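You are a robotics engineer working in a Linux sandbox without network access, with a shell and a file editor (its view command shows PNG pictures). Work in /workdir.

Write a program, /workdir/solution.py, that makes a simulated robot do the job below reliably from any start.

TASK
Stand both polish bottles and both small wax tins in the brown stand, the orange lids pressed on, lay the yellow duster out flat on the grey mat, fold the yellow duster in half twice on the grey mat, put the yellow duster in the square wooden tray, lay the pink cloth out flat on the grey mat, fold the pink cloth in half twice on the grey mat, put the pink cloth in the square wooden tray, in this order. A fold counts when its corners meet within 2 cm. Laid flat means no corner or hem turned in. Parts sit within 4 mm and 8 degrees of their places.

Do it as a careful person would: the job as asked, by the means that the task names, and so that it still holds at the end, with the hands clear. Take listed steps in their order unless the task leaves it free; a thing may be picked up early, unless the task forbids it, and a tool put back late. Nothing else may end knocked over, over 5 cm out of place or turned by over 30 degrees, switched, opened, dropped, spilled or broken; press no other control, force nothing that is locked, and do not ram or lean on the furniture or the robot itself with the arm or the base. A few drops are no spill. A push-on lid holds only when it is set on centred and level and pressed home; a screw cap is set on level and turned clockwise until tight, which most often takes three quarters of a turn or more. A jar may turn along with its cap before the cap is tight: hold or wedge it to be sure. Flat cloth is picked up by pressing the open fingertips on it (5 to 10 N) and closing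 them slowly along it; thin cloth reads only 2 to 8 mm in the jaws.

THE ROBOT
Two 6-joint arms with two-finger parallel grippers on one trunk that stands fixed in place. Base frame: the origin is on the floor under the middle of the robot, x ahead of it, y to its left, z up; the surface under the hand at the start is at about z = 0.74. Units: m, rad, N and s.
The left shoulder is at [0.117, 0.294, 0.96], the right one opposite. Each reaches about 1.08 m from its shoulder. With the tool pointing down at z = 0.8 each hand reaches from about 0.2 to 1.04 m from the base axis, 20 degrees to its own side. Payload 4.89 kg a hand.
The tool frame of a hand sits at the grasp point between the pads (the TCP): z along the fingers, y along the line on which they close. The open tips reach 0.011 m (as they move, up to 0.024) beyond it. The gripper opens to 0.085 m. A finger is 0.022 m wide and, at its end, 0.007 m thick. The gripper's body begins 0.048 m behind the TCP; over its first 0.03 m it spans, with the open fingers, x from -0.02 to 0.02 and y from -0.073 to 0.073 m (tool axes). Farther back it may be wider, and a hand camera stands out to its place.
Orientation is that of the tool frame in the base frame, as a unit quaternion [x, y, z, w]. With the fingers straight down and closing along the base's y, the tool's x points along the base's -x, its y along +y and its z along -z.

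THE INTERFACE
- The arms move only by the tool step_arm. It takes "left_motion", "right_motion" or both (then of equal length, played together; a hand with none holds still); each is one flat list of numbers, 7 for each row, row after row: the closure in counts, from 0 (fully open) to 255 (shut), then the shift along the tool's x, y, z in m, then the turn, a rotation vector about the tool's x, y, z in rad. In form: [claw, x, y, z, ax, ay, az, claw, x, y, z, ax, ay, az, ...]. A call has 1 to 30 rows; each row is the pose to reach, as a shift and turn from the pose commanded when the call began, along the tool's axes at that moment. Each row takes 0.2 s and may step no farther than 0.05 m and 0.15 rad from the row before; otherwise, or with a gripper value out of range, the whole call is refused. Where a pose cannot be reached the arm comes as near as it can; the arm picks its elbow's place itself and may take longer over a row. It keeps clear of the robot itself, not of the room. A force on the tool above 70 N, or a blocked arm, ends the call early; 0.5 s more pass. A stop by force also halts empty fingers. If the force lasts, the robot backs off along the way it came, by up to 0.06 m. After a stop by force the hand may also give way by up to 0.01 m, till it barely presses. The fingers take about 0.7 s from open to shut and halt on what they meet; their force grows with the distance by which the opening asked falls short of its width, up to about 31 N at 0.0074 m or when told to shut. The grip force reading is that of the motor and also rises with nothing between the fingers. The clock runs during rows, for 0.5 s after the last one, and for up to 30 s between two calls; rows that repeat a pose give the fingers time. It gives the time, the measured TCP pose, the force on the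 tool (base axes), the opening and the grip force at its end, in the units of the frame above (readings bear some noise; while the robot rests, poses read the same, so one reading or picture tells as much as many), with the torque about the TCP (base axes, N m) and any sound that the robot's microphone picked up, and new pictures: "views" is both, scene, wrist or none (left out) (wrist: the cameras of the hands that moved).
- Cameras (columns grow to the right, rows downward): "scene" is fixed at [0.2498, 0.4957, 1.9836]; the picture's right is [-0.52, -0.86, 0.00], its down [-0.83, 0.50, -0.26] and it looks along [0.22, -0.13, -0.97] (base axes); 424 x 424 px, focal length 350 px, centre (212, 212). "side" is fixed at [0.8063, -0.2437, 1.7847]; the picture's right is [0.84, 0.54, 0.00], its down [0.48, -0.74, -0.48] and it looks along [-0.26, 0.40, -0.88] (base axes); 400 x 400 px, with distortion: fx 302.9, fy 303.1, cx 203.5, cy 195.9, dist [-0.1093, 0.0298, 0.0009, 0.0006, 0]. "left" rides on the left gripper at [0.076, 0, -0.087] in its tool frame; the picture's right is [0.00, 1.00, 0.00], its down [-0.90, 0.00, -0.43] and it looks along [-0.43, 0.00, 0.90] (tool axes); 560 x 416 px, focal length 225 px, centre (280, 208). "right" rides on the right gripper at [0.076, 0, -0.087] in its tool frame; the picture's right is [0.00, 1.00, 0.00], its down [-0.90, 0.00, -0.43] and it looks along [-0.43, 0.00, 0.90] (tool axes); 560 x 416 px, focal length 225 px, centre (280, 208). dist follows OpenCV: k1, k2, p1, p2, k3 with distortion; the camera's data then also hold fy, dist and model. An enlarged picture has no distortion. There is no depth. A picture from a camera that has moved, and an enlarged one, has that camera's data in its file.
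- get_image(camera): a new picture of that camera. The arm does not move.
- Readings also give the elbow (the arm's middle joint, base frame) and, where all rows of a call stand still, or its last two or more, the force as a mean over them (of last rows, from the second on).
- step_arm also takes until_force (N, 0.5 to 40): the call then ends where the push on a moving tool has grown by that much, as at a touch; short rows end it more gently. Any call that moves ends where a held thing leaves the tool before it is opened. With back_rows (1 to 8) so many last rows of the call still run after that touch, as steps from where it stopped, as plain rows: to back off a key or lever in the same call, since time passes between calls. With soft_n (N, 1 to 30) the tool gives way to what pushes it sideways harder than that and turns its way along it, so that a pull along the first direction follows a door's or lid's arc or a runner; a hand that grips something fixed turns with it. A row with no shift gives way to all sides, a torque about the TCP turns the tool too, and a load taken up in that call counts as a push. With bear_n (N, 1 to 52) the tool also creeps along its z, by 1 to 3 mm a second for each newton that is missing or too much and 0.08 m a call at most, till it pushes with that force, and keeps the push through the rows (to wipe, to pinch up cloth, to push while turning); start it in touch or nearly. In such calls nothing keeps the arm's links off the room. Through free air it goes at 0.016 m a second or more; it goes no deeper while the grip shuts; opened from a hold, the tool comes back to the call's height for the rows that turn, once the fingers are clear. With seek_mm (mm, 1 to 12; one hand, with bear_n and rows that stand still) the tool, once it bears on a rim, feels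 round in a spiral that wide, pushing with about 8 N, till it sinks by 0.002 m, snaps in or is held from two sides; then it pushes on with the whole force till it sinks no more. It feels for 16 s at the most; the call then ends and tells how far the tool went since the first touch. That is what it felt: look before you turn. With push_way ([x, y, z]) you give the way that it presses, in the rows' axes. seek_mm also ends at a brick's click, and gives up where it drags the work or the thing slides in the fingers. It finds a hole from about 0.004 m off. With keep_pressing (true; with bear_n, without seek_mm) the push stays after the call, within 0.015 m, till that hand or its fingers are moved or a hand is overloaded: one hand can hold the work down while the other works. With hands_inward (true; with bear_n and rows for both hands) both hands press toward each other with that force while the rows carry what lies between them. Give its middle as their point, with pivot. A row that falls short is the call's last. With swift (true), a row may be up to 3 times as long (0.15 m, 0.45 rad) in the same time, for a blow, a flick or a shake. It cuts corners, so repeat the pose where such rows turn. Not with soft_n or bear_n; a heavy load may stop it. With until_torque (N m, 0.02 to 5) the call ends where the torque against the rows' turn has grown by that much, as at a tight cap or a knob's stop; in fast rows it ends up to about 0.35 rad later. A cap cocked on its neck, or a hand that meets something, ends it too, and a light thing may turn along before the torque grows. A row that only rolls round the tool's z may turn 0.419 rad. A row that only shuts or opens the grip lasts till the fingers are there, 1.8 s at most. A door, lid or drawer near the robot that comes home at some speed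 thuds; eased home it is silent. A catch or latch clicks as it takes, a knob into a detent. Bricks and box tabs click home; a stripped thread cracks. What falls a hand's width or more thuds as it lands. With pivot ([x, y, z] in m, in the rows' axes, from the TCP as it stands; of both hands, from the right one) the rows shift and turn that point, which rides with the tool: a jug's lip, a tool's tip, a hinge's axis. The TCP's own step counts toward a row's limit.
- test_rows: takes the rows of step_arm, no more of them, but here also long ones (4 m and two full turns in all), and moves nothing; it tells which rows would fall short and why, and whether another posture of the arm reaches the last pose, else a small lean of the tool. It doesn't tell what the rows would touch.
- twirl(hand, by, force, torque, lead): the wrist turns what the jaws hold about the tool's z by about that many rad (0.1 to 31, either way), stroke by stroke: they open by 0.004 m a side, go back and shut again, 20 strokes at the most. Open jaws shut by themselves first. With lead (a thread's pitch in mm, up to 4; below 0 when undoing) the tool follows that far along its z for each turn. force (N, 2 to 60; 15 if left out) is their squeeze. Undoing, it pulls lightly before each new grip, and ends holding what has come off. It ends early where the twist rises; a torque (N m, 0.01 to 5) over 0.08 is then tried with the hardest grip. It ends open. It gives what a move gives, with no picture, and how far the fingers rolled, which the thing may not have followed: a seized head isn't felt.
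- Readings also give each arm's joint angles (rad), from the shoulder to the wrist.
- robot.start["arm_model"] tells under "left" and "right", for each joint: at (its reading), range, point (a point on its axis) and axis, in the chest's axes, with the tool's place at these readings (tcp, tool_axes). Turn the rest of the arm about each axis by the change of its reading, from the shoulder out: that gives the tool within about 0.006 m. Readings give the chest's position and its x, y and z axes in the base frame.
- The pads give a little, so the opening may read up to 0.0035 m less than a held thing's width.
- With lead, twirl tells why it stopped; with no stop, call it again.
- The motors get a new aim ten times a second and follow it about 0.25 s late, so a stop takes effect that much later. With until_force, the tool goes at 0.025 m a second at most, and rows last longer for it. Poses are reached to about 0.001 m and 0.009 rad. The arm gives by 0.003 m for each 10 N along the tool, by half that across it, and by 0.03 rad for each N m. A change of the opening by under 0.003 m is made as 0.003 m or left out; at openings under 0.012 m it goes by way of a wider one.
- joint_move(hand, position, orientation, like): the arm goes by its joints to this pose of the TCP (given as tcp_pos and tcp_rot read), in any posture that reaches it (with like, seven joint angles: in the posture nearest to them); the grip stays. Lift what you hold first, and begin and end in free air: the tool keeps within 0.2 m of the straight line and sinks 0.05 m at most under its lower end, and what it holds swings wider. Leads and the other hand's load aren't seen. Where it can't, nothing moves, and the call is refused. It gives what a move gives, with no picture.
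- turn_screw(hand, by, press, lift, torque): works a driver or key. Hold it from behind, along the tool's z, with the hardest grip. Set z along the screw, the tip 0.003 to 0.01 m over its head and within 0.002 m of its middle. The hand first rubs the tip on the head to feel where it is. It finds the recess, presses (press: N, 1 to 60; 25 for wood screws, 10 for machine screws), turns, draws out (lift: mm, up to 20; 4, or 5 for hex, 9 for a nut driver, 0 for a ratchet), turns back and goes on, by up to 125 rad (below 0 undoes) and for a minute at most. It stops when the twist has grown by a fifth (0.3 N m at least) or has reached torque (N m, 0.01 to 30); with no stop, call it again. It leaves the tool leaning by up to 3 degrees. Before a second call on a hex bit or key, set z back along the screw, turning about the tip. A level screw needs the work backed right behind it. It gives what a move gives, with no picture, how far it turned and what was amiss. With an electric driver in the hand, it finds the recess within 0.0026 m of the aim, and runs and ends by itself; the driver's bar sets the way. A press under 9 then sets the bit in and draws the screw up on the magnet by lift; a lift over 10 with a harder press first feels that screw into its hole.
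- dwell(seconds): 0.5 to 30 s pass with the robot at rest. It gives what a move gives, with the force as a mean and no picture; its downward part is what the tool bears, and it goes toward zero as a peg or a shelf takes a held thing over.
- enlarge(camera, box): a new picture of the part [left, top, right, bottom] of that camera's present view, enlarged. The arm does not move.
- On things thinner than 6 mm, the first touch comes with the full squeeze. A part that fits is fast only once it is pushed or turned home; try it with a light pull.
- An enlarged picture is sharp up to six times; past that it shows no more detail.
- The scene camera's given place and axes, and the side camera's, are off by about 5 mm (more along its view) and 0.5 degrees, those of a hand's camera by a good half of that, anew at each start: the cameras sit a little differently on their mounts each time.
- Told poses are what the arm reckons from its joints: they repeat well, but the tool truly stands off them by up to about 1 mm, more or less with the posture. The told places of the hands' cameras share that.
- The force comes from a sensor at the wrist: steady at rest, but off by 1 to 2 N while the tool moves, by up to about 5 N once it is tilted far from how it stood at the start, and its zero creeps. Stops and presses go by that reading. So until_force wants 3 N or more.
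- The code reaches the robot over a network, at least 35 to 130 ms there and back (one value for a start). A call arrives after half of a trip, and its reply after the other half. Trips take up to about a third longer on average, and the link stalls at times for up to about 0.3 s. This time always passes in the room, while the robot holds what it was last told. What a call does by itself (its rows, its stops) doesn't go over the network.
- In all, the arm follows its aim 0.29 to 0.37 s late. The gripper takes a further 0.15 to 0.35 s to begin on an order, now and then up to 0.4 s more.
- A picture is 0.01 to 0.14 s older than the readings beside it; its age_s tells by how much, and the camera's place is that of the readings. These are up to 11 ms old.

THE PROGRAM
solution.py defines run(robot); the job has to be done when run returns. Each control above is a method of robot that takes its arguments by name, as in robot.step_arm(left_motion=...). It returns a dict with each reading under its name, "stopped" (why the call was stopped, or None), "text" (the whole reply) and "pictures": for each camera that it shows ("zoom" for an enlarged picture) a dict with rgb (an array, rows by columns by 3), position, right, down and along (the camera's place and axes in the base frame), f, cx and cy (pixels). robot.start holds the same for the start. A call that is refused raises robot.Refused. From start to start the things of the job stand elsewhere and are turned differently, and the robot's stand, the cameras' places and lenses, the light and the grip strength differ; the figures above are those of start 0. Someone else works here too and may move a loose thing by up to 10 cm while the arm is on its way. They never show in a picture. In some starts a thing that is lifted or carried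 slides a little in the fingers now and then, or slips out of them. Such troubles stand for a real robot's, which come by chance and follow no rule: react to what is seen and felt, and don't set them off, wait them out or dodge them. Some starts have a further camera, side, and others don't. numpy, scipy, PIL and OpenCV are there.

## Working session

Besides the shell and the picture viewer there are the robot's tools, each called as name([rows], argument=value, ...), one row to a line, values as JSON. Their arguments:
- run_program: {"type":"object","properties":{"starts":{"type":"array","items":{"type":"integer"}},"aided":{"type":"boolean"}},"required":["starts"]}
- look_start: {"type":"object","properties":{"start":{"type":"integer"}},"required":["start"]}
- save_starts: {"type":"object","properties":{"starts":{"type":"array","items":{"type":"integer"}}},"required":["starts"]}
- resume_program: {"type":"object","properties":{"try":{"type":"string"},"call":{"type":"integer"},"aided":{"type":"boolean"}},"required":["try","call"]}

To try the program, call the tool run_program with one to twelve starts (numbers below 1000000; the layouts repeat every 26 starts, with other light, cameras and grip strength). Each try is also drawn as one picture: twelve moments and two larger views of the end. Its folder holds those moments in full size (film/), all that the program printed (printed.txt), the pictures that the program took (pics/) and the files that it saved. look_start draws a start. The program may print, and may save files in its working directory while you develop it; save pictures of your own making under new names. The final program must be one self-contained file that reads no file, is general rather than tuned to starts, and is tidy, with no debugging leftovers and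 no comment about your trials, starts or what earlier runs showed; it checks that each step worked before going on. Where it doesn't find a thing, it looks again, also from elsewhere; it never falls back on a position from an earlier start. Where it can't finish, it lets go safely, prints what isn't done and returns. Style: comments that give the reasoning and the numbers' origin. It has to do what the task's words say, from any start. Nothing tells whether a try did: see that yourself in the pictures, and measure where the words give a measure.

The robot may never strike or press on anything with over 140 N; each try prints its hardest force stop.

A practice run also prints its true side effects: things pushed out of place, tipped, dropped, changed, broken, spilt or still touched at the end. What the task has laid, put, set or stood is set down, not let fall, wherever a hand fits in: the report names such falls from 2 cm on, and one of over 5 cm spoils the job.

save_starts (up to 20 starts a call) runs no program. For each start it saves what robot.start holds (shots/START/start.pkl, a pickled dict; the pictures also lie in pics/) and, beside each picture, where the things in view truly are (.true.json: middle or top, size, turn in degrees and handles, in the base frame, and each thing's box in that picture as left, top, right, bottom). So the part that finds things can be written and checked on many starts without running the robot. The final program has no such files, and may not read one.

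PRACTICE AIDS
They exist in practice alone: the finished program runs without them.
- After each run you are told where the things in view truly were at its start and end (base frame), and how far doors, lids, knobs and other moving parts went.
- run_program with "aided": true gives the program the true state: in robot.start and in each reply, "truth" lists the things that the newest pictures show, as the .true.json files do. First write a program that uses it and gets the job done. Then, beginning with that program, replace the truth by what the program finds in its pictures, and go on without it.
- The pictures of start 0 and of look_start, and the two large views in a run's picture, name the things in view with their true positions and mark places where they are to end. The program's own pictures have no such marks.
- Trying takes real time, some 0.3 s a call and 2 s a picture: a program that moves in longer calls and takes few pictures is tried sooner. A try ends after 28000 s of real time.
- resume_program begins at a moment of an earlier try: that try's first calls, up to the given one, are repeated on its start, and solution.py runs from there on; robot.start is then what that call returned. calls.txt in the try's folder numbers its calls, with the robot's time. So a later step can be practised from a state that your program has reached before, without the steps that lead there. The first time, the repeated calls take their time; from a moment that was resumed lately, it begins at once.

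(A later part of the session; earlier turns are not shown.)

```bash
cd /workdir; ls; wc -l src/*; ls runs | tail -15; cat tmp/ls.py
```

```text
__pycache__
build.sh
exp
log.txt
old
pics
runs
shots
solution.py
src
start0
tmp
    70 src/00_head.py
   156 src/10_arms.py
   181 src/20_camera.py
   251 src/30_rig.py
   339 src/40_parts.py
   192 src/50_scan.py
   247 src/55_hands.py
   495 src/60_cloth.py
    32 src/90_run.py
  1963 total
021_start1
022_start1
023_start1
024_start26
024_start28
024_start29
024_start30
024_start31
024_start32
024_start34
024_start36
024_start44
024_start45
024_start53
024_start59
import sys,re,glob,os
ds=[os.path.basename(d) for a in sys.argv[1:] for d in sorted(glob.glob(f'runs/{a}*' if '_' not in a else f'runs/{a}'),key=lambda d:int(d.split('start')[1].split('_')[0]))]
for d in ds:
    out=[]
    for l in open(f'runs/{d}/log.txt'):
        l=l.strip().replace('np.float64','').replace('array',''); w=l.split()
        if l.startswith('scan'):
            m=re.search(r'open (\S+) e1 (\d+) e2 (\d+)',l)
            if m: out.append(f'{w[2]}:'+(f'E2={m[3]}' if int(m[3])<90 and float(m[1])<0.35 and out and re.match('FOLD2|STOW',out[-1]) else f'E1={m[2]}/{m[3]}' if out and re.match('FOLD|STOW',out[-1]) else m[1].lstrip('0')))
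            else: out.append(f'{w[2]}:a{float(w[6])/0.0914:.2f}')
        elif l.startswith('CLOTH'): out.append('\n   '+w[1]+' '+''.join(re.findall(r": '?([\w.]+)",l)).replace('True','T').replace('False','F'))
        elif l.startswith('PAIR'): out.append('P'+('W' if 'True' in l else '')+('f' if 'flip' in l else ''))
        elif l.startswith('ONE'): out.append('O')
        elif l.startswith(('FOLD','STOW')): out.append(w[0]+w[1][:1])
        elif l.startswith(('DRAG','SMOOTH','FLAT','UNFOLD','PARTSFAILED','DONE','NUDGE','RIGHTEN','UNDONE')): out.append(w[0])
        elif l.startswith(('TROUBLE','FAILED')): out.append('!'+l[8:48].replace('stopped in row','row').replace('the held thing left the tool','LEFT').replace('a pinch caught nothing','miss').replace(' ','_'))
        elif l.startswith('end'): out.append('end %.0f/%.0f'%(float(w[1]),float(w[2])))
        elif l.startswith('parts done'): out.append('parts %.0f/%.0f'%(float(w[2]),float(w[3])))
    print(d,' '.join(x for x in out if x))
```

```bash
cd /workdir; cat src/60_cloth.py
```

```text
# ---------------------------------------------------------------------------------------------
# The tray
# ---------------------------------------------------------------------------------------------
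TRAY_HALF = np.array([0.125, 0.1225])
TRAY_FLOOR, TRAY_RIM = TABLE_Z + 0.007, TABLE_Z + 0.035


class Tray:
    def __init__(self, rig):
        self.rig = rig
        self.middle, self.along = rig.mat + [0.18, -0.4], None      # where to look first
        self.level = TRAY_FLOOR     # on which the next cloth comes to lie

    def find(self):
        rig = self.rig
        for shift in ((0, 0), (0, 0), (-0.12, 0), (0, 0.15), (0, 0), (0, 0)):
            centre = self.middle + shift
            rig.travel({LEFT: rig.park(LEFT), RIGHT: rig.vantage(RIGHT, centre, 0.42, heading(RIGHT, centre))}, JAW, hold=2)
            if self.seen_in(rig.look_at(RIGHT, centre, 0.24, TRAY_RIM), centre) and dist(self.middle, centre) < 0.05:
                return
        raise Trouble('the tray was not found')

    def seen_in(self, view, near):
        """Takes the tray's place from its wooden rim in a view of the right hand, if it shows."""
        red, blue, _ = view.chroma(self.rig.grey[RIGHT])
        grid = Grid(near, 0.26, 0.002)
        found = find_box(grid, grid.draw(view, (red > 0.04) * (blue < -0.17) * view.free(), TRAY_RIM), TRAY_HALF, 0.007)
        if found:
            self.middle, self.along = found
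            self.rig.keep_clear_of('tray', self.middle, self.along, TRAY_HALF, TRAY_RIM)
        return bool(found)

    def holds(self, points, margin=0.0):
        """Whether all points lie within the tray's outer edge by the margin."""
        local = (np.asarray(points) - self.middle) @ np.array([self.along, across(self.along)]).T
        return bool(np.all(np.abs(local) < TRAY_HALF - margin))


# ---------------------------------------------------------------------------------------------
# One cloth, from its heap to the tray
# ---------------------------------------------------------------------------------------------
HEAP, FLAT, STRIP, PACKET = range(4)
STAGES = ('not laid flat', 'not folded', 'folded only once', 'not in the tray')
INSET_GRIP = 0.014      # a finger is 22 mm wide, so this far from a corner it is wholly on the hem
TUCK = 0.036            # jaws this wide raise a pleat some 15 mm high
class Spoiled(Exception): pass  # dev


def doubt(excess, scale):
    """1 while a measure keeps within its limit, falling off as it exceeds it."""
    return float(np.exp(-(max(excess, 0) / scale) ** 2))


def cleanness(scan, grip):
    """How likely the inner finger is to meet a single layer there, and the outer one bare ground."""
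    def spots(runs):
        return np.array([grip.xy + s * grip.inward + t * across(grip.inward) for s in runs for t in (-0.009, 0, 0.009)])

    inner, outer = spots(np.linspace(-0.004, 0.024, 7)), spots((-0.024, -0.018))
    on_cloth = scan.grid.read(scan.mask, inner)
    if on_cloth.mean() < 0.6:
        return 0.0
    low = doubt(np.percentile(scan.grid.read(scan.height, inner)[on_cloth], 85) - 0.006, 0.008)
    return (0.15 + 0.85 * low) * (1 - 0.7 * scan.grid.read(scan.mask, outer).mean())


def rank_pairs(scan, hung_from):
    """Pairs of grips for two hands, as (worth, grip, grip, whether they span a whole hem).

    Hung from two neighbouring corners the cloth falls flat. Hung from any fair length of one
    hem it shows the opposite hem with both its corners. Two tips at random only spread it a little.
    A hem lies lower than a fold; also, folds run toward the place that the cloth last hung from.
    """
    count = len(scan.outline)
    tips = {corner.index: corner for corner in scan.corners}
    spots = sorted(set(tips) | {i for i in range(0, count, 5) if all(abs(wrap(i - k, count)) > 7 for k in tips)})

    def grip_at(index, sense):
        """For a hem that runs on from here along the outline (sense 1) or against it."""
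        if index not in tips:
            return edge_grip(scan.outline[index], scan.inward[index])
        arm = tips[index].arms[sense < 0]
        return edge_grip(tips[index].xy + INSET_GRIP / np.tan(min(tips[index].angle, np.pi / 2) / 2) * arm, sense * across(arm))

    grips = {(i, sense): grip_at(i, sense) for i in spots for sense in (1, -1)}
    clean = {key: cleanness(scan, grip) for key, grip in grips.items()}
    pairs = []
    for a, b in itertools.permutations(spots, 2):
        steps, span = (b - a) % count, dist(grips[a, 1].held, grips[b, -1].held)
        if not 0.09 < span < LONG or steps > count / 2:
            continue
        along = unit(scan.outline[b] - scan.outline[a])
        bow = (scan.stretch(a, steps) - scan.outline[a]) @ across(along)
        low = doubt(np.mean(scan.stretch(a, steps, scan.rim) > 0.0065) - 0.2, 0.3)
        ray = (scan.outline[a] + scan.outline[b]) / 2 - hung_from
        if np.linalg.norm(ray) > 0.15 and unit(ray) @ across(along) < -0.55:
            low = max(low, 0.6)
        # An outward bulge hides a corner; an inward one may be just a pleat in the hem.
        one_hem = low * doubt(-bow.min() - 0.012, 0.018) * doubt(bow.max() - 0.015, 0.03)
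        merits = [tips[i].merit if i in tips else 0 for i in (a, b)]
        both = merits[0] * merits[1]
        between = any(c.merit > 0.4 and 0 < (c.index - a) % count < steps for c in scan.corners)
        whole = both * max(one_hem, 0.0 if between else 0.55)
        part = (1 - both) * max(one_hem, 0.25 * (a in tips and b in tips)) * (span + 0.1 * sum(merits))
        single = clean[a, 1] * clean[b, -1]
        pairs.append((whole * single ** 0.5 + part * single ** 0.2, grips[a, 1], grips[b, -1], whole > 0.3))
    return pairs


class Cloth:
    def __init__(self, rig, hands, tray, fabric):
        self.rig, self.hands, self.tray, self.fabric = rig, hands, tray, fabric
        self.place = rig.mat + [-0.03, 0.42]    # where to look first: the bench left of the mat
        # The place for the flat cloth, well inside the mat, that is nearest to both arms.
        self.site = np.clip([0.55, 0.0], rig.mat - MAT_HALF + LONG / 2 + 0.04, rig.mat + MAT_HALF - LONG / 2 - 0.04)
        self.hung_from = self.place
        self.hangs_by_one = 0       # in a row
        self.missed = []            # grips that have failed on the cloth as it lies now
        self.mended = set()         # repairs tried since it was last laid down
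        self.open_side = None       # of the folded cloth: the way from its middle to its free hems
        self.ridge_side = None      # the way from its middle to its last fold
        self.stage = HEAP
        self.count = 0  # dev

    def run(self, rounds=60):
        """Each round looks at the cloth and takes it a stage on, or back to the start if it lies badly."""
        self.locate()
        for _ in range(rounds):
            if time.time() - _T0 > V['limit']: break  # dev
            try:
                scan = self.scan()
                in_tray = self.tray.holds(scan.middle)
                V['peek'] = scan.area > 0.8 * SHORT * LONG or self.stage > HEAP  # dev
                if self.stage >= STRIP and self.is_packet(scan) and (in_tray or self.on_mat(scan.outline)):
                    if self.stage == PACKET and self.tray.holds(scan.outline):
                        return
                    self.stage = PACKET
                    self.stow(scan)
                elif self.stage >= FLAT and self.is_strip(scan):
                    self.stage = STRIP
                    self.fold_again(scan)
                elif self.is_flat(scan):
                    self.stage = FLAT
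                    self.fold_once(scan)
                elif self.stage > HEAP:
                    self.stage = HEAP
                    self.unfold(scan)
                else:
                    self.flatten(scan)
            except Trouble as trouble:
                note('TROUBLE', trouble)  # dev
                self.hands.let_go(self.site)
        raise Trouble('the %s is %s' % (self.fabric.name, STAGES[self.stage]))

    # ----- seeing

    def locate(self):
        """Finds the cloth in a wide view, trying further places if it is not where it was left."""
        rig = self.rig
        bench = Grid(rig.mat + BENCH.mean(axis=0), (BENCH[1] - BENCH[0]) / 2 + [0.05, 0], 0.004)
        for centre in (self.place, rig.mat, rig.mat + [-0.1, 0.35], rig.mat + [0.1, 0.3], rig.mat + [0, -0.35]):
            hand = self.watcher(centre)
            rig.travel({hand: rig.vantage(hand, centre, 0.55, heading(hand, centre))}, JAW, hold=1)
            view = rig.look(hand)
            colour = bench.draw(view, self.fabric.colour(*view.chroma(rig.grey[hand])) * view.free(), MAT_Z + 0.01)
            if (colour > 0.5).sum() * bench.cell ** 2 > 0.006:      # a tight heap covers twice that
                self.place = bench.points()[largest_patch(colour > 0.5)[0]].mean(axis=0)
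                return
        raise Trouble('the %s was not found' % self.fabric.name)

    def watcher(self, xy):
        """The hand that looks at this place; the other one is sent out of the way."""
        hand, other = HANDS if xy[1] > self.rig.mat[1] - MAT_HALF[1] else HANDS[::-1]
        if dist(self.rig.pose(other)[:3], self.rig.park(other)[:3]) > 0.01:
            self.rig.travel({other: self.rig.park(other)}, JAW)
        return hand

    def scan(self):
        """Four views 14 cm apart from 0.5 m up give the heights to about a millimetre."""
        rig = self.rig
        for _ in range(3):
            hand, views = self.watcher(self.place), []
            aside = min(0, rig.corner[1] - 0.3 - self.place[1])     # room for the arm by the wall
            for dx, dy in ((0, -0.07), (-0.07, 0), (0, 0.07), (0.06, 0)):
                goal = rig.vantage(hand, self.place, 0.5, 0.0, (dx, dy + aside))
                if rig.clearance({hand: goal}) > 0.005:
                    rig.travel({hand: goal}, JAW, hold=2)
                    views.append(rig.look_at(hand, self.place, 0.22))
            with suppress(Trouble):
                if len(views) < 2:
                    raise Trouble('no two views are to be had')
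                floor = TRAY_FLOOR if self.tray.holds(self.place) else MAT_Z
                scan = Scan(views, rig.grey[hand], self.fabric, self.place, 0.26, floor)
                if np.abs(scan.outline - self.place).max() < 0.25 and dist(scan.middle, self.place) < 0.09:
                    self.place = scan.middle
                    self.record(scan, hand)  # dev
                    return scan
            self.locate()
        raise Trouble('the %s could not be made out' % self.fabric.name)

    def record(self, scan, hand):  # dev
        rig = self.rig  # dev
        self.truth = t = next((t for t in rig.truth or [] if t['name'] == self.fabric.name), None)  # dev
        self.count += 1  # dev
        pickle.dump(dict(views=[v.picture for v in scan.views], mount=rig.mount[hand], grey=rig.grey[hand], centre=scan.grid.origin + 0.26, truth=t, name=self.fabric.name, mat=rig.mat, hung=self.hung_from, stage=self.stage, open_side=self.open_side, ridge_side=self.ridge_side, floor=TRAY_FLOOR if self.tray.holds(self.place) else MAT_Z), open('scan_%s%02d.pkl' % (self.fabric.name[0], self.count), 'wb'))  # dev
        self.errors = None  # dev
        if t:  # dev
            c = np.array(t['own_corners']); d = np.linalg.norm(c[:, None] - c, axis=2)  # dev
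            self.errors = (min(max(d[0, 1], d[2, 3]), max(d[1, 2], d[0, 3])), d.max())  # dev
        note('scan', self.fabric.name[0], self.count, rig.state['time'], round(time.time() - _T0), 'area %.4f' % scan.area, t and 'open %.2f e1 %.0f e2 %.0f' % (t['lies_open'], self.errors[0] * 1000, self.errors[1] * 1000), [round(c.merit, 2) for c in scan.corners], t and t['own_corners'])  # dev
        self.show(scan)  # dev

    def show(self, scan, plan=None):  # dev
        cv2.imwrite('scan_%s%02d.png' % (self.fabric.name[0], self.count), scan.picture(self.truth, [(g.xy, g.inward * max(g.gap, 0.01) / 2) for g in (plan.grips.values() if plan else ())]))  # dev

    # ----- spreading

    def line(self, pull, length, drag, site=None):
        """Where to let the cloth hang so that it comes to lie on the site. The whole way stays
        over the mat, so that a cloth that slips out falls neither off the bench nor on the stand."""
        run = length + drag
        slack = np.maximum(MAT_HALF - [0.05, 0.04] - run / 2 * np.abs(pull), 0)
        middle = (self.site if site is None else site) - (drag + BLADE) / 2 * pull
        return np.clip(middle, self.rig.mat - slack, self.rig.mat + slack) - run / 2 * pull

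    def hang(self, scan, plan, stretch=False, iron=True):
        self.show(scan, plan)  # dev
        self.missed += [grip.xy for grip in plan.grips.values()]
        self.hands.pinch(plan)
        self.missed, self.mended = [], set()
        self.hands.go(plan.up, 0.035)
        if stretch:
            self.hands.stretch(plan)
        self.hands.lay_down(plan, iron)
        self.hung_from = np.mean([path[-1][:2] for path in plan.down.values()], axis=0)
        self.place = (self.hung_from + np.mean([path[0][:2] for path in plan.down.values()], axis=0)) / 2 + 0.02 * plan.pull

    def fresh(self, grip):
        """A factor against grips that have just failed, with some chance in it."""
        return 0.35 ** sum(dist(grip.xy, xy) < 0.018 for xy in self.missed) * np.exp(0.1 * self.hands.chance.normal())

    def hangs_by_two(self, grips, length, width, drag):
        for order, k in itertools.product((grips, grips[::-1]), range(4)):
            pull = way(k * np.pi / 2)
            yield from self.hands.hangs(dict(zip(HANDS, order)), length, width, self.line(pull, length, drag), pull, drag)

    def spread(self, scan):
        """Hangs the cloth from the most promising pair of places, or else from one, and lays it down."""
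        on_mat = np.all(np.abs(scan.middle - self.rig.mat) < MAT_HALF)
        pairs = [(worth * self.fresh(a) * self.fresh(b), a, b, whole)
                 for worth, a, b, whole in (rank_pairs(scan, self.hung_from) if on_mat else ())]
        tried = []
        for worth, a, b, whole in sorted(pairs, key=lambda pair: -pair[0]):
            if worth < 0.11 / (1 + self.hangs_by_one) or len(tried) > 7:
                break
            if any(dist(a.xy, c.xy) + dist(b.xy, d.xy) < 0.03 for c, d in tried):
                continue
            tried.append((a, b))
            span = dist(a.held, b.held)
            taut = whole and span > SHORT - 2 * INSET_GRIP - 0.012
            width = span if taut else min(span + (0.2 if whole else 0.08), LONG - 2 * INSET_GRIP)
            plan = self.hands.easiest(self.hangs_by_two((a, b), LONG - BLADE if whole else 0.33, width, 0.05))
            if plan:
                note('PAIR', round(worth, 2), whole, round(span, 2), plan.pull.round(), 'flip' if unit(plan.up[LEFT][-1][:2] - plan.up[RIGHT][-1][:2]) @ across(plan.pull) * (across(plan.grips[LEFT].inward + plan.grips[RIGHT].inward) @ (plan.grips[LEFT].xy - plan.grips[RIGHT].xy)) > 0 else 'plain')  # dev
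                self.hang(scan, plan, stretch=not taut)
                self.hangs_by_one = 0
                return
        self.spread_by_one(scan, self.single_grips(scan))

    def single_grips(self, scan):
        """Tips of the outline, best first: hung from a corner the cloth shows the opposite one.
        The tip farthest from where it last hung is a corner. Pinches from above come last."""
        options = []
        for corner in scan.corners:
            grip = edge_grip(corner.xy, unit(corner.arms[0] + corner.arms[1]), BLADE + 0.006)
            far = dist(corner.xy, self.hung_from)
            options.append(((0.2 + corner.merit) * (0.3 + cleanness(scan, grip)) * (0.1 + far) ** 2 * self.fresh(grip), grip))
        from_above = [Grip(scan.middle + 0.015 * self.hands.chance.normal(size=2), way(k * np.pi / 4), 0.05, 9) for k in range(4)]
        tips = [grip for _, grip in sorted(options, key=lambda option: -option[0])]
        return from_above + tips if len(self.missed) % 4 == 3 else tips + from_above

    def spread_by_one(self, scan, grips):
        """One hand draws the cloth across the mat, best from right to left: that leaves its lowest
        corner lying bare where both hands can reach it."""
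        for grip in grips:
            plan = self.hands.easiest(
                (handicap + 0.3 * (pull[1] < 0), plan) for hand in HANDS for pull in (way(np.pi / 2), way(-np.pi / 2))
                for handicap, plan in self.hands.hangs({hand: grip}, 0.39, 0, self.line(pull, 0.39, 0.03), pull, 0.03))
            if plan:
                note('ONE', list(plan.starts), plan.pull.round())  # dev
                self.hang(scan, plan)
                self.hangs_by_one += 1
                return
        raise Trouble('no grip on the %s is within reach' % self.fabric.name)

    # ----- making it quite flat

    def flaws(self, scan):
        """For each corner and each hem, its worst measure as a share of what a flat cloth may show.
        A part that is turned in takes 20 mm or more off the outline and lies over 10 mm high."""
        hems = scan.hems
        corners = [max(scan.lack(hem.ends[0]) / 0.0105, scan.peak(hem.ends[0], 0.035) / 0.021) for hem in hems]
        first_long = hems[0].length + hems[2].length > hems[1].length + hems[3].length
        edges = []
        for k, hem in enumerate(hems):
            depth = (LONG, SHORT)[(k % 2 == 0) == first_long]
            short_by = depth - min(hems[k - 1].length, hems[(k + 1) % 4].length)
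            edges.append(max(np.percentile(hem.rim, 90) / 0.0105, short_by / 0.012) + np.mean(hem.rim))
        return np.array(corners), np.array(edges)

    def on_mat(self, points):
        return bool(np.all(np.abs(points - self.rig.mat) < MAT_HALF))

    def is_flat(self, scan):
        return scan.area > 0.95 * SHORT * LONG and np.max(self.flaws(scan)) < 1 and self.on_mat(scan.outline)

    def flatten(self, scan):
        """A cloth that is nearly flat gets each of two repairs once, before it is hung anew."""
        if scan.area > 0.9 * SHORT * LONG:
            corners, edges = self.flaws(scan)
            note('  flaws', corners, edges, self.on_mat(scan.outline))  # dev
            for repair in (self.draw_out, self.smooth) if edges.max() > 1 else (self.smooth, self.draw_out):
                if repair.__name__ not in self.mended:
                    self.mended.add(repair.__name__)
                    if repair(scan, corners, edges):
                        return
        self.spread(scan)

    def strokes(self, grips):
        """Ways to move fingertips along the cloth, each by its grip's slide."""
        for starts in itertools.product(*(self.hands.pinch_poses(hand, grip) for hand, grip in grips.items())):
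            starts = dict(zip(grips, starts))
            ends = {hand: [shifted(q, grips[hand].held - grips[hand].xy)] for hand, q in starts.items()}
            yield 0, Plan(grips, starts, {hand: [] for hand in grips}, ends, -grips[next(iter(grips))].inward)

    def smooth(self, scan, corners, edges):
        """A fingertip skims outward over each corner that stands up or lies over, and presses it."""
        done = False
        for k in np.flatnonzero(corners > 1):
            hem = scan.hems[k]
            inward = unit(hem.along - scan.hems[k - 1].along)
            run = 2 * min(scan.lack(hem.ends[0]), 0.04) + 0.025
            grip = Grip(hem.ends[0] + (run + 0.015) * inward, inward, 0.0, slide=-run)
            plan = self.hands.easiest(option for hand in HANDS for option in self.strokes({hand: grip}))
            if plan:
                note('SMOOTH', k, list(plan.starts))  # dev
                self.show(scan, plan)  # dev
                self.hands.hover(plan, 0.0)
                self.hands.go({hand: [raised(q, 0.004), raised(plan.down[hand][0], 0.003)] for hand, q in plan.starts.items()},
                              0.005, until_force=5)
                self.hands.press({hand: path[0] for hand, path in plan.down.items()}, 5)
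                self.rig.withdraw(plan.starts, 0.09)
                done = True
        return done

    def draw_out(self, scan, corners, edges):
        """Slides the cloth away from its worst side: what is turned under stays behind and unrolls."""
        worst = np.maximum(edges, np.maximum(corners, np.roll(corners, -1))) + 0.3 * edges
        for k in np.argsort(-worst)[:2]:
            hem = scan.hems[(k + 2) % 4]
            run = max((run for run in (0.06, 0.05, 0.04, 0.03) if self.on_mat(hem.ends - (run + 0.006) * hem.inward)), default=0)
            grips = [Grip(hem.at(at) + 0.025 * hem.inward, hem.inward, 0.015, slide=-run) for at in (0.04, hem.length - 0.04)]
            plan = run and worst[k] > 1.2 and self.hands.easiest(
                option for order in (grips, grips[::-1]) for option in self.strokes(dict(zip(HANDS, order))))
            if plan:
                note('DRAG', k, run)  # dev
                self.show(scan, plan)  # dev
                self.hands.hover(plan, 0.015)
                self.hands.press(plan.starts, 4)
                self.rig.move({hand: shifted(self.rig.pose(hand), -run * hem.inward) for hand in HANDS},
                              step=0.01, despite_loss=True, bear_n=4)
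                self.rig.withdraw(HANDS, 0.09)
                self.place = self.place - run * hem.inward
                return True
        return False

    # ----- folding

    def side(self, scan, outward):
        """The index of the side that faces this way."""
        return int(np.argmin([hem.inward @ outward for hem in scan.hems]))

    def is_strip(self, scan):
        if self.errors: return 0.038 < scan.area < 0.053 and self.errors[0] < 0.02 and self.errors[1] > 0.25 and self.on_mat(scan.outline)  # dev
        return 0.038 < scan.area < 0.053 and self.on_mat(scan.outline)

    def is_packet(self, scan):
        if self.errors: return 0.017 < scan.area < 0.028 and self.errors[1] < 0.03  # dev
        return 0.017 < scan.area < 0.028

    def fold_once(self, scan):
        """Both hands pinch up the middle line, so that the halves hang level, and lay them down.

        The half that leads comes to lie below. A corner of it that curls up would be turned under.
        """
        bias, drag = 0.003, 0.07
        bias, drag = float(self.hands.chance.choice([0, 0.004])), float(self.hands.chance.choice([0.05, 0.09]))  # dev

        def options():
            for k, hem in enumerate(scan.hems):
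                sides = scan.hems[k - 1], scan.hems[(k + 1) % 4]
                grips = [Grip(side.at(side.length / 2) + INSET_GRIP * side.inward + bias * hem.inward, side.along, TUCK)
                         for side in sides]
                curl = max(scan.peak(end, 0.03) for end in hem.ends)
                length = (sides[0].length + sides[1].length) / 4 - 0.012
                for handicap, plan in self.hangs_by_two(grips, length, dist(grips[0].xy, grips[1].xy), drag):
                    if way(bearing(plan.pull) - plan.turn) @ hem.inward < 0:
                        yield handicap + 25 * curl, plan

        plan = self.hands.easiest(options())
        if not plan:
            raise Trouble('no first fold is within reach')
        note('FOLD1', bias, drag, plan.pull.round(2), round(plan.turn, 2), [q[4:].round(2) for q in plan.starts.values()])  # dev
        self.hang(scan, plan, iron=False)
        self.open_side = -plan.pull

    def fold_again(self, scan):
        """One hand pinches up the middle of the first fold, the only place that holds both layers.

        The halves of the strip fall together, and are laid down near the right arm.
        """
        closed = scan.hems[self.side(scan, -self.open_side)]
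        inset, gap, length, drag = 0.016, TUCK, 0.16, 0.07
        inset, gap, drag = float(self.hands.chance.choice([0.012, 0.022])), float(self.hands.chance.choice([0.036, 0.044])), float(self.hands.chance.choice([0.05, 0.09]))  # dev
        grip = Grip(closed.at(closed.length / 2) + inset * closed.inward, closed.along, gap)
        site = np.clip([0.55, -0.05], self.rig.mat - MAT_HALF + 0.13, self.rig.mat + MAT_HALF - 0.13)

        def options():
            for hand, pull in itertools.product(HANDS, way(np.arange(4) * np.pi / 2).T):
                aside = way(bearing(closed.inward) + wrap(bearing(pull) - bearing(closed.along), np.pi))
                line = self.line(pull, length, drag, site - 0.04 * aside)
                for handicap, plan in self.hands.hangs({hand: grip}, length, 0, line, pull, drag):
                    # The right hand has to reach the second fold, which ends up under this hand.
                    yield handicap + 5 * max(0, dist(plan.down[hand][-1][:2] + 0.06 * aside, SHOULDER[RIGHT][:2]) - 0.87), plan

        plan = self.hands.easiest(options())
        if not plan:
            raise Trouble('no second fold is within reach')
        note('FOLD2', inset, gap, drag, plan.pull.round(2), round(plan.turn, 2), list(plan.starts), [q[4:].round(2) for q in plan.starts.values()])  # dev
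        self.hang(scan, plan, iron=False)
        # Hanging from one end of the second fold, the cloth droops by 20 degrees or so.
        aside = way(bearing(closed.inward) + plan.turn)
        self.ridge_side, self.open_side = unit(plan.pull + 0.4 * aside), unit(0.4 * aside - plan.pull)
        self.place = self.hung_from - 0.08 * plan.pull + 0.04 * aside

    def stow(self, scan):
        """The right hand takes the second fold by its middle, which holds all four layers and
        lets them hang square, and lays the cloth in the tray."""
        rig, tray = self.rig, self.tray
        tray.find()
        ridge = scan.hems[self.side(scan, self.ridge_side)]
        grip = Grip(ridge.at(ridge.length / 2) + 0.013 * ridge.inward, ridge.inward, 0.042)
        length = ((scan.outline - ridge.middle) @ ridge.inward).max() - 0.015
        # The hems come down 15 mm inside one wall, and the open fingers end 8 mm short of the other.
        start, end = -0.100, 0.080
        rig.boxes.pop('tray')
        try:
            plan = self.hands.easiest(
                option for pull in way(bearing(tray.along) + np.arange(4) * np.pi / 2).T
                for option in self.hands.hangs({RIGHT: grip}, length, 0, tray.middle + start * pull, pull,
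                                               end - start - length, tray.level, np.array([tray.middle[0], grip.xy[1]])))
            if not plan:
                raise Trouble('the way to the tray is out of reach')
            note('STOW', plan.pull.round(2), round(plan.turn, 2), 'flip' if way(bearing(grip.inward) + plan.turn) @ plan.pull > 0 else 'plain', round(length, 3), plan.starts[RIGHT][4:].round(2), within_reach(RIGHT, plan.down[RIGHT], TIPS)[[0, -1], 4:].round(2).tolist())  # dev
            self.show(scan, plan)  # dev
            self.hands.pinch(plan)
            self.hands.go(plan.up, 0.03)
            # Someone may have moved the tray meanwhile.
            before = tray.middle
            view = rig.look(RIGHT)
            pickle.dump((view.picture, rig.mount[RIGHT], rig.grey[RIGHT], tray.middle, tray.along, [t for t in rig.truth or [] if 'tray' in t['name']]), open('over_%s%02d.pkl' % (self.fabric.name[0], self.count), 'wb'))  # dev
            if tray.seen_in(view, before) and dist(tray.middle, before) > 0.02:
                note('TRAYMOVED', tray.middle - before)  # dev
                plan.down[RIGHT] = shifted(plan.down[RIGHT], tray.middle - before)
                self.hands.go({RIGHT: shifted(self.hands.tips(RIGHT), tray.middle - before)})
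            self.hands.lay_down(plan)
        finally:
            rig.keep_clear_of('tray', tray.middle, tray.along, TRAY_HALF, TRAY_RIM)
        self.ridge_side, self.open_side = plan.pull, -plan.pull
        self.place = self.hung_from = tray.middle

    def unfold(self, scan):
        """Takes up the top layer alone, by pinches from above near its free corners."""
        free = scan.hems[self.side(scan, self.open_side)]
        grips = [Grip(free.at(run) + 0.02 * free.inward, free.along, 0.044, 9) for run in (0.035, free.length - 0.035)]
        note('UNFOLD', round(free.length, 3))  # dev
        if self.tray.holds(scan.middle): raise Spoiled  # dev
        plan = free.length > 0.25 and self.hands.easiest(
            self.hangs_by_two(grips, LONG - BLADE, dist(grips[0].xy, grips[1].xy), 0.05))
        if plan:
            self.hang(scan, plan)
        else:
            self.spread_by_one(scan, sorted(grips, key=lambda grip: scan.peak(grip.xy, 0.02)) + self.single_grips(scan))
```

```bash
cd /workdir; cat src/55_hands.py
```

```text
# ---------------------------------------------------------------------------------------------
# Moves with cloth. Their poses give the fingertips: their middle, and their lowest edge's height.
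# ---------------------------------------------------------------------------------------------
TIPS = tip_reach(0.0)
LAYER = 0.0013          # what one layer of cloth adds to the reading of the jaws
EMPTY = 0.0014          # shut on nothing they read up to 1.2 mm, on a single layer 1.6 mm or more
BLADE = 0.029           # pushed at its edge, the cloth stands up in the jaws from about this far in
RELEASE_Z = 0.016       # let go this high, a fingertip meets the standing hem with some leverage
V = dict()  # dev


@dataclass
class Grip:
    """A pinch: the middle of the open jaws, and the line of closing, which points into the cloth."""
    xy: np.ndarray
    inward: np.ndarray
    gap: float
    force: float = 6.0      # with which the fingertips bear down
    slide: float = 0.0      # the hand moves inward by this much as it shuts

    @property
    def held(self):
        return self.xy + self.slide * self.inward


def edge_grip(edge, inward, depth=BLADE):
    """One finger comes down on the cloth and the other on the mat, 7 mm off the edge."""
    gap = depth + 0.007
    return Grip(edge + (depth - gap / 2) * inward, inward, gap)


def sole(poses, gap):
    """How far the lowest edge of leaning fingertips lies under their middle."""
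    return np.abs(frames(poses)[:, 2, :2]) @ [0.011, gap / 2 + 0.007]


def shifted(poses, xy):
    return np.asarray(poses) + np.r_[xy, 0, 0, 0, 0]


def lay_curve(length, drag):
    """(ground covered, height) for laying down a cloth that hangs this long and dragging it on.

    The hands move on faster than they sink at first, so that the lower edge trails and is not
    run over, and end with a level pull that draws out the slack.
    """
    return np.array([[0, length + 0.025], [0.3 * length + 0.6 * drag, 0.88 * length],
                     [length + 0.75 * drag, RELEASE_Z + 0.012], [length + drag, RELEASE_Z]])


@dataclass
class Plan:
    """A move with cloth for one hand or two: from the pinches up, and then down to the release."""
    grips: dict
    starts: dict
    up: dict
    down: dict
    pull: np.ndarray        # the way that the hands go at the end
    floor: float = MAT_Z
    turn: float = 0.0       # by how much the cloth is turned on the way

    def whole(self):
        """All its poses, from a place over and beside the pinches on."""
        return {hand: [*self.approach(hand), self.starts[hand], *self.up[hand], *self.down[hand]] for hand in self.starts}

    def approach(self, hand):
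        outward = self.starts[hand][:2] - np.mean([q[:2] for q in self.starts.values()], axis=0)
        aside = unit(outward) * np.clip(0.13 - np.linalg.norm(outward), 0, 0.05)
        return shifted(raised(self.starts[hand], 0.11), aside), raised(self.starts[hand], 0.05)


class Hands:
    """Plans such moves and carries them out."""

    def __init__(self, rig):
        self.rig = rig
        self.chance = np.random.default_rng(0)      # varies near-equal choices, so no dead end repeats

    # ----- planning

    def pinch_poses(self, hand, grip, turn=0.0, lean=(0, 0)):
        """The fingertips' poses for a grip, either way round. They lean as near as they can to
        lean, but only about the line of closing, so that both tips stay on the ground."""
        neutral = heading(hand, grip.xy) - turn / 2
        first = neutral + wrap(bearing(grip.inward) - np.pi / 2 - neutral, np.pi)
        found = []
        for yaw in (first, first - np.pi * np.sign(first - neutral + 1e-9)):
            leans = way(yaw) @ lean + np.array([0, 1, -1, 2, -2, 3, -3, 4, -4, 5, -5]) * 0.11
            poses = np.array([pose(grip.xy, MAT_Z, yaw, by * way(yaw))
                              for by in leans if abs(by) < 0.6])
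            arms = [Posture(hand, backed(q, TIPS))
                    for q in (poses, raised(poses, 0.05), shifted(poses, grip.held - grip.xy))]
            good = np.all([arm.in_reach() for arm in arms], axis=0)
            good &= arms[0].room(self.rig.corner, self.rig.boxes.values()) > 0.006
            found += list(poses[good][:1])
        return found

    def tool_paths(self, paths, step, gap=None):
        """Dense paths of the TCPs for waypoints of the fingertips."""
        dense = {hand: within_reach(hand, path, TIPS) for hand, path in blend(paths, step).items()}
        for hand, path in dense.items():
            path[:, 2] += sole(path, self.rig.opening[hand] if gap is None else gap)
        return dense

    def strain(self, plan):
        """What speaks against a plan: lean, wrist roll, or no room at all."""
        dense = self.tool_paths(plan.whole(), 0.09, 0.0)
        if self.rig.clearance(dense, {hand: self.rig.park(hand) for hand in HANDS}) < 0.006:
            return np.inf
        return sum(np.linalg.norm(path[:, 4:], axis=1).max() + 0.1 * np.abs(Posture(hand, path).roll).max()
                   for hand, path in dense.items())

    def easiest(self, options):
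        """Of (handicap, plan) pairs the plan with the least handicap and strain, or None."""
        ranked = []
        for handicap, plan in options:
            least = sum(np.linalg.norm(q[4:]) + 0.1 * max(abs(heading(hand, p) - p[3]) for p in (q, plan.down[hand][-1]))
                        for hand, q in plan.starts.items())
            handicap += 0.05 * self.chance.normal()
            ranked.append((handicap + least, handicap, plan))
        best = (np.inf, None)
        for bound, handicap, plan in sorted(ranked, key=lambda option: option[0])[:60]:
            if bound < best[0]:
                best = min(best, (handicap + self.strain(plan), plan), key=lambda option: option[0])
        note('  plans', len(ranked), round(best[0], 2))  # dev
        return best[1]

    def hangs(self, grips, length, width, line, pull, drag, floor=MAT_Z, via=None):
        """Ways to lift a cloth by the grips (given by hand), let it hang this long over line and
        lay it down along pull. Two hands end up abreast, width apart. The way bends toward via."""
        middle = np.mean([grip.held for grip in grips.values()], axis=0)
        via = (middle + line) / 2 if via is None else via
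        if len(grips) == 2:
            now = bearing(grips[LEFT].held - grips[RIGHT].held)
            turns = [wrap(bearing(then) - now) for then in (across(pull), -across(pull))
                     if min(np.sin(now), then[1]) > -0.75]      # else the arms would cross
        else:
            now, turns = 0, [wrap(bearing(pull) - bearing(grip.inward), np.pi) for grip in grips.values()]
        pair = len(grips) - 1
        for turn, apart in itertools.product(turns, (0, 0.2, 0.35)[:1 + 2 * pair]):
            ways = [self.pinch_poses(hand, grip, turn, -apart * SIDE[hand] * way(now)) for hand, grip in grips.items()]
            for starts in itertools.product(*ways) if abs(turn) < 2.0 else ():
                plan = Plan(grips, dict(zip(grips, starts)), {}, {}, pull, floor, turn)
                for hand, start in plan.starts.items():
                    yaw = start[3] + turn - wrap(start[3] + turn - bearing(across(pull)), np.pi)
                    plan.up[hand] = []
                    for t in np.linspace(0, 1, 7):
                        out = pair * SIDE[hand] * way(now + t * turn)
                        xy = (1 - t) ** 2 * middle + 2 * t * (1 - t) * via + t ** 2 * line + dist(grips[hand].held, middle) * out
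                        z = floor + (length + 0.06 if t else 0.7 * length + 0.03)
                        plan.up[hand].append(pose(xy, z, start[3] + t * (yaw - start[3]), -apart * out))
                    plan.down[hand] = [pose(line + run * pull + width / 2 * out, floor + z, yaw, -apart * out)
                                       for run, z in lay_curve(length, drag)]
                yield 0.15 * abs(turn) + apart, plan

    # ----- acting

    def tips(self, hand):
        q = self.rig.pose(hand)
        return raised(backed(q, -TIPS), -sole(q, self.rig.opening[hand])[0])

    def go(self, paths, step=0.04, **options):
        """Moves the fingertips on from where they are. A cloth that slips out is not chased: the
        move ends as planned, over the mat, and the next look shows what has become of it."""
        paths = {hand: [self.tips(hand), *np.atleast_2d(path)] for hand, path in paths.items()}
        return self.rig.move(self.tool_paths(paths, step), step=0.049, despite_loss=True, **options)

    def hover(self, plan, gap):
        rig, hands = self.rig, list(plan.starts)
        goals = {hand: rig.park(hand) for hand in HANDS}
        goals.update({hand: within_reach(hand, plan.approach(hand)[0], TIPS) for hand in hands})
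        rig.travel(goals, gap, floor=0.88)
        self.go({hand: plan.approach(hand)[1] for hand in hands})

    def press(self, poses, force):
        """Comes down on the cloth gently and bears on it."""
        rig = self.rig
        self.go({hand: raised(q, -0.004) for hand, q in poses.items()}, 0.005, until_force=4)
        if any(self.tips(hand)[2] > MAT_Z + 0.024 for hand in poses):
            raise Trouble('the fingers have met something above the cloth')
        rig.move({hand: rig.pose(hand) for hand in poses}, hold=2, bear_n=force)

    def pinch(self, plan):
        """Presses the open fingertips down, shuts them slowly and checks the catch a little higher."""
        rig, grip = self.rig, next(iter(plan.grips.values()))
        self.hover(plan, grip.gap)
        self.press(plan.starts, grip.force)
        note('  bear', rig.state['time'], [(float(self.tips(h)[2].round(4)), float(rig.force(h)[2])) for h in plan.starts])  # dev
        rig.move({hand: [np.r_[rig.pose(hand), share * grip.gap] for share in (0.6, 0.25, 0)] for hand in plan.starts},
                 bear_n=grip.force)
        note('  shut', rig.state['time'], [(float(self.tips(h)[2].round(4)), float(rig.force(h)[2]), rig.gap(h)) for h, g in plan.grips.items()])  # dev
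        self.go({hand: [raised(self.tips(hand), z) for z in (0.004, 0.008, 0.012, 0.025)] for hand in plan.starts})
        note('  lifted', rig.state['time'], [(rig.gap(h), rig.state[h + '_grip_force']) for h in plan.starts])  # dev
        self.peek(plan)  # dev
        if any(rig.gap(hand) < EMPTY for hand in plan.starts):
            self.go({hand: at_height(self.tips(hand), MAT_Z + RELEASE_Z) for hand in plan.starts})
            raise Trouble('a pinch caught nothing')

    def peek(self, plan):  # dev
        if V.get('peek'): self.rig.look(list(plan.starts)[0], [130, 100, 430, 330])  # dev

    def stretch(self, plan):
        """Draws the hands apart till the cloth between them is taut, and fits the way down to that."""
        self.go({hand: at_height(plan.down[hand][0], self.tips(hand)[2]) for hand in HANDS}, 0.003, until_force=3)
        line = self.tips(LEFT)[:2] - self.tips(RIGHT)[:2]
        narrower = dist(plan.down[LEFT][0][:2], plan.down[RIGHT][0][:2]) - np.linalg.norm(line) + 0.003
        note('  stretch', self.rig.state['time'], np.linalg.norm(line), narrower, [(self.rig.force(h), self.rig.gap(h)) for h in HANDS])  # dev
        for hand in HANDS:
            plan.down[hand] = shifted(plan.down[hand], -SIDE[hand] * narrower / 2 * unit(line))

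    def lay_down(self, plan, iron=False):
        """Lays the hanging cloth down and leaves it."""
        rig, hands = self.rig, list(plan.starts)
        self.go(plan.down, 0.03)
        note('  laid', rig.state['time'], [rig.gap(h) for h in hands])  # dev
        self.peek(plan)  # dev
        gap = max(grip.gap for grip in plan.grips.values())
        rig.set_gap(hands, gap, despite_loss=True)
        if iron:
            # The hem keeps the bend that it had in the jaws; the rear finger lays it over and presses it.
            strokes = ((0, RELEASE_Z - 0.003), (0.010, 0.008), (0.015, 0.004), (0.015, -0.006))
            self.go({hand: [at_height(shifted(self.tips(hand), (gap / 2 + run) * plan.pull), plan.floor + z)
                            for run, z in strokes] for hand in hands}, 0.005, until_force=4)
        rig.withdraw(hands, 0.09)

    def let_go(self, safe):
        """After trouble: brings what may hang from the hands down toward a safe place, and leaves."""
        rig = self.rig
        shut = [hand for hand in HANDS if rig.opening[hand] < 0.01 and rig.gap(hand) >= EMPTY]
        if shut and min(self.tips(hand)[2] for hand in shut) > MAT_Z + 0.04:
            to_safe = safe - np.mean([self.tips(hand)[:2] for hand in shut], axis=0)
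            for share in (1, 0.5, 0):
                over = {hand: shifted(self.tips(hand), share * to_safe) for hand in shut}
                paths = {hand: [self.tips(hand), q, at_height(q, MAT_Z + 0.03)] for hand, q in over.items()}
                if rig.clearance(self.tool_paths(paths, 0.04)) > -0.005:
                    with suppress(Trouble):
                        self.go({hand: path[1:] for hand, path in paths.items()})
                    break
        for hand in HANDS:
            with suppress(Trouble):
                if rig.opening[hand] < 0.03:
                    rig.set_gap([hand], 0.04, despite_loss=True)
            with suppress(Trouble):
                if rig.pose(hand)[2] < 0.85:
                    rig.withdraw([hand], 0.09)
```

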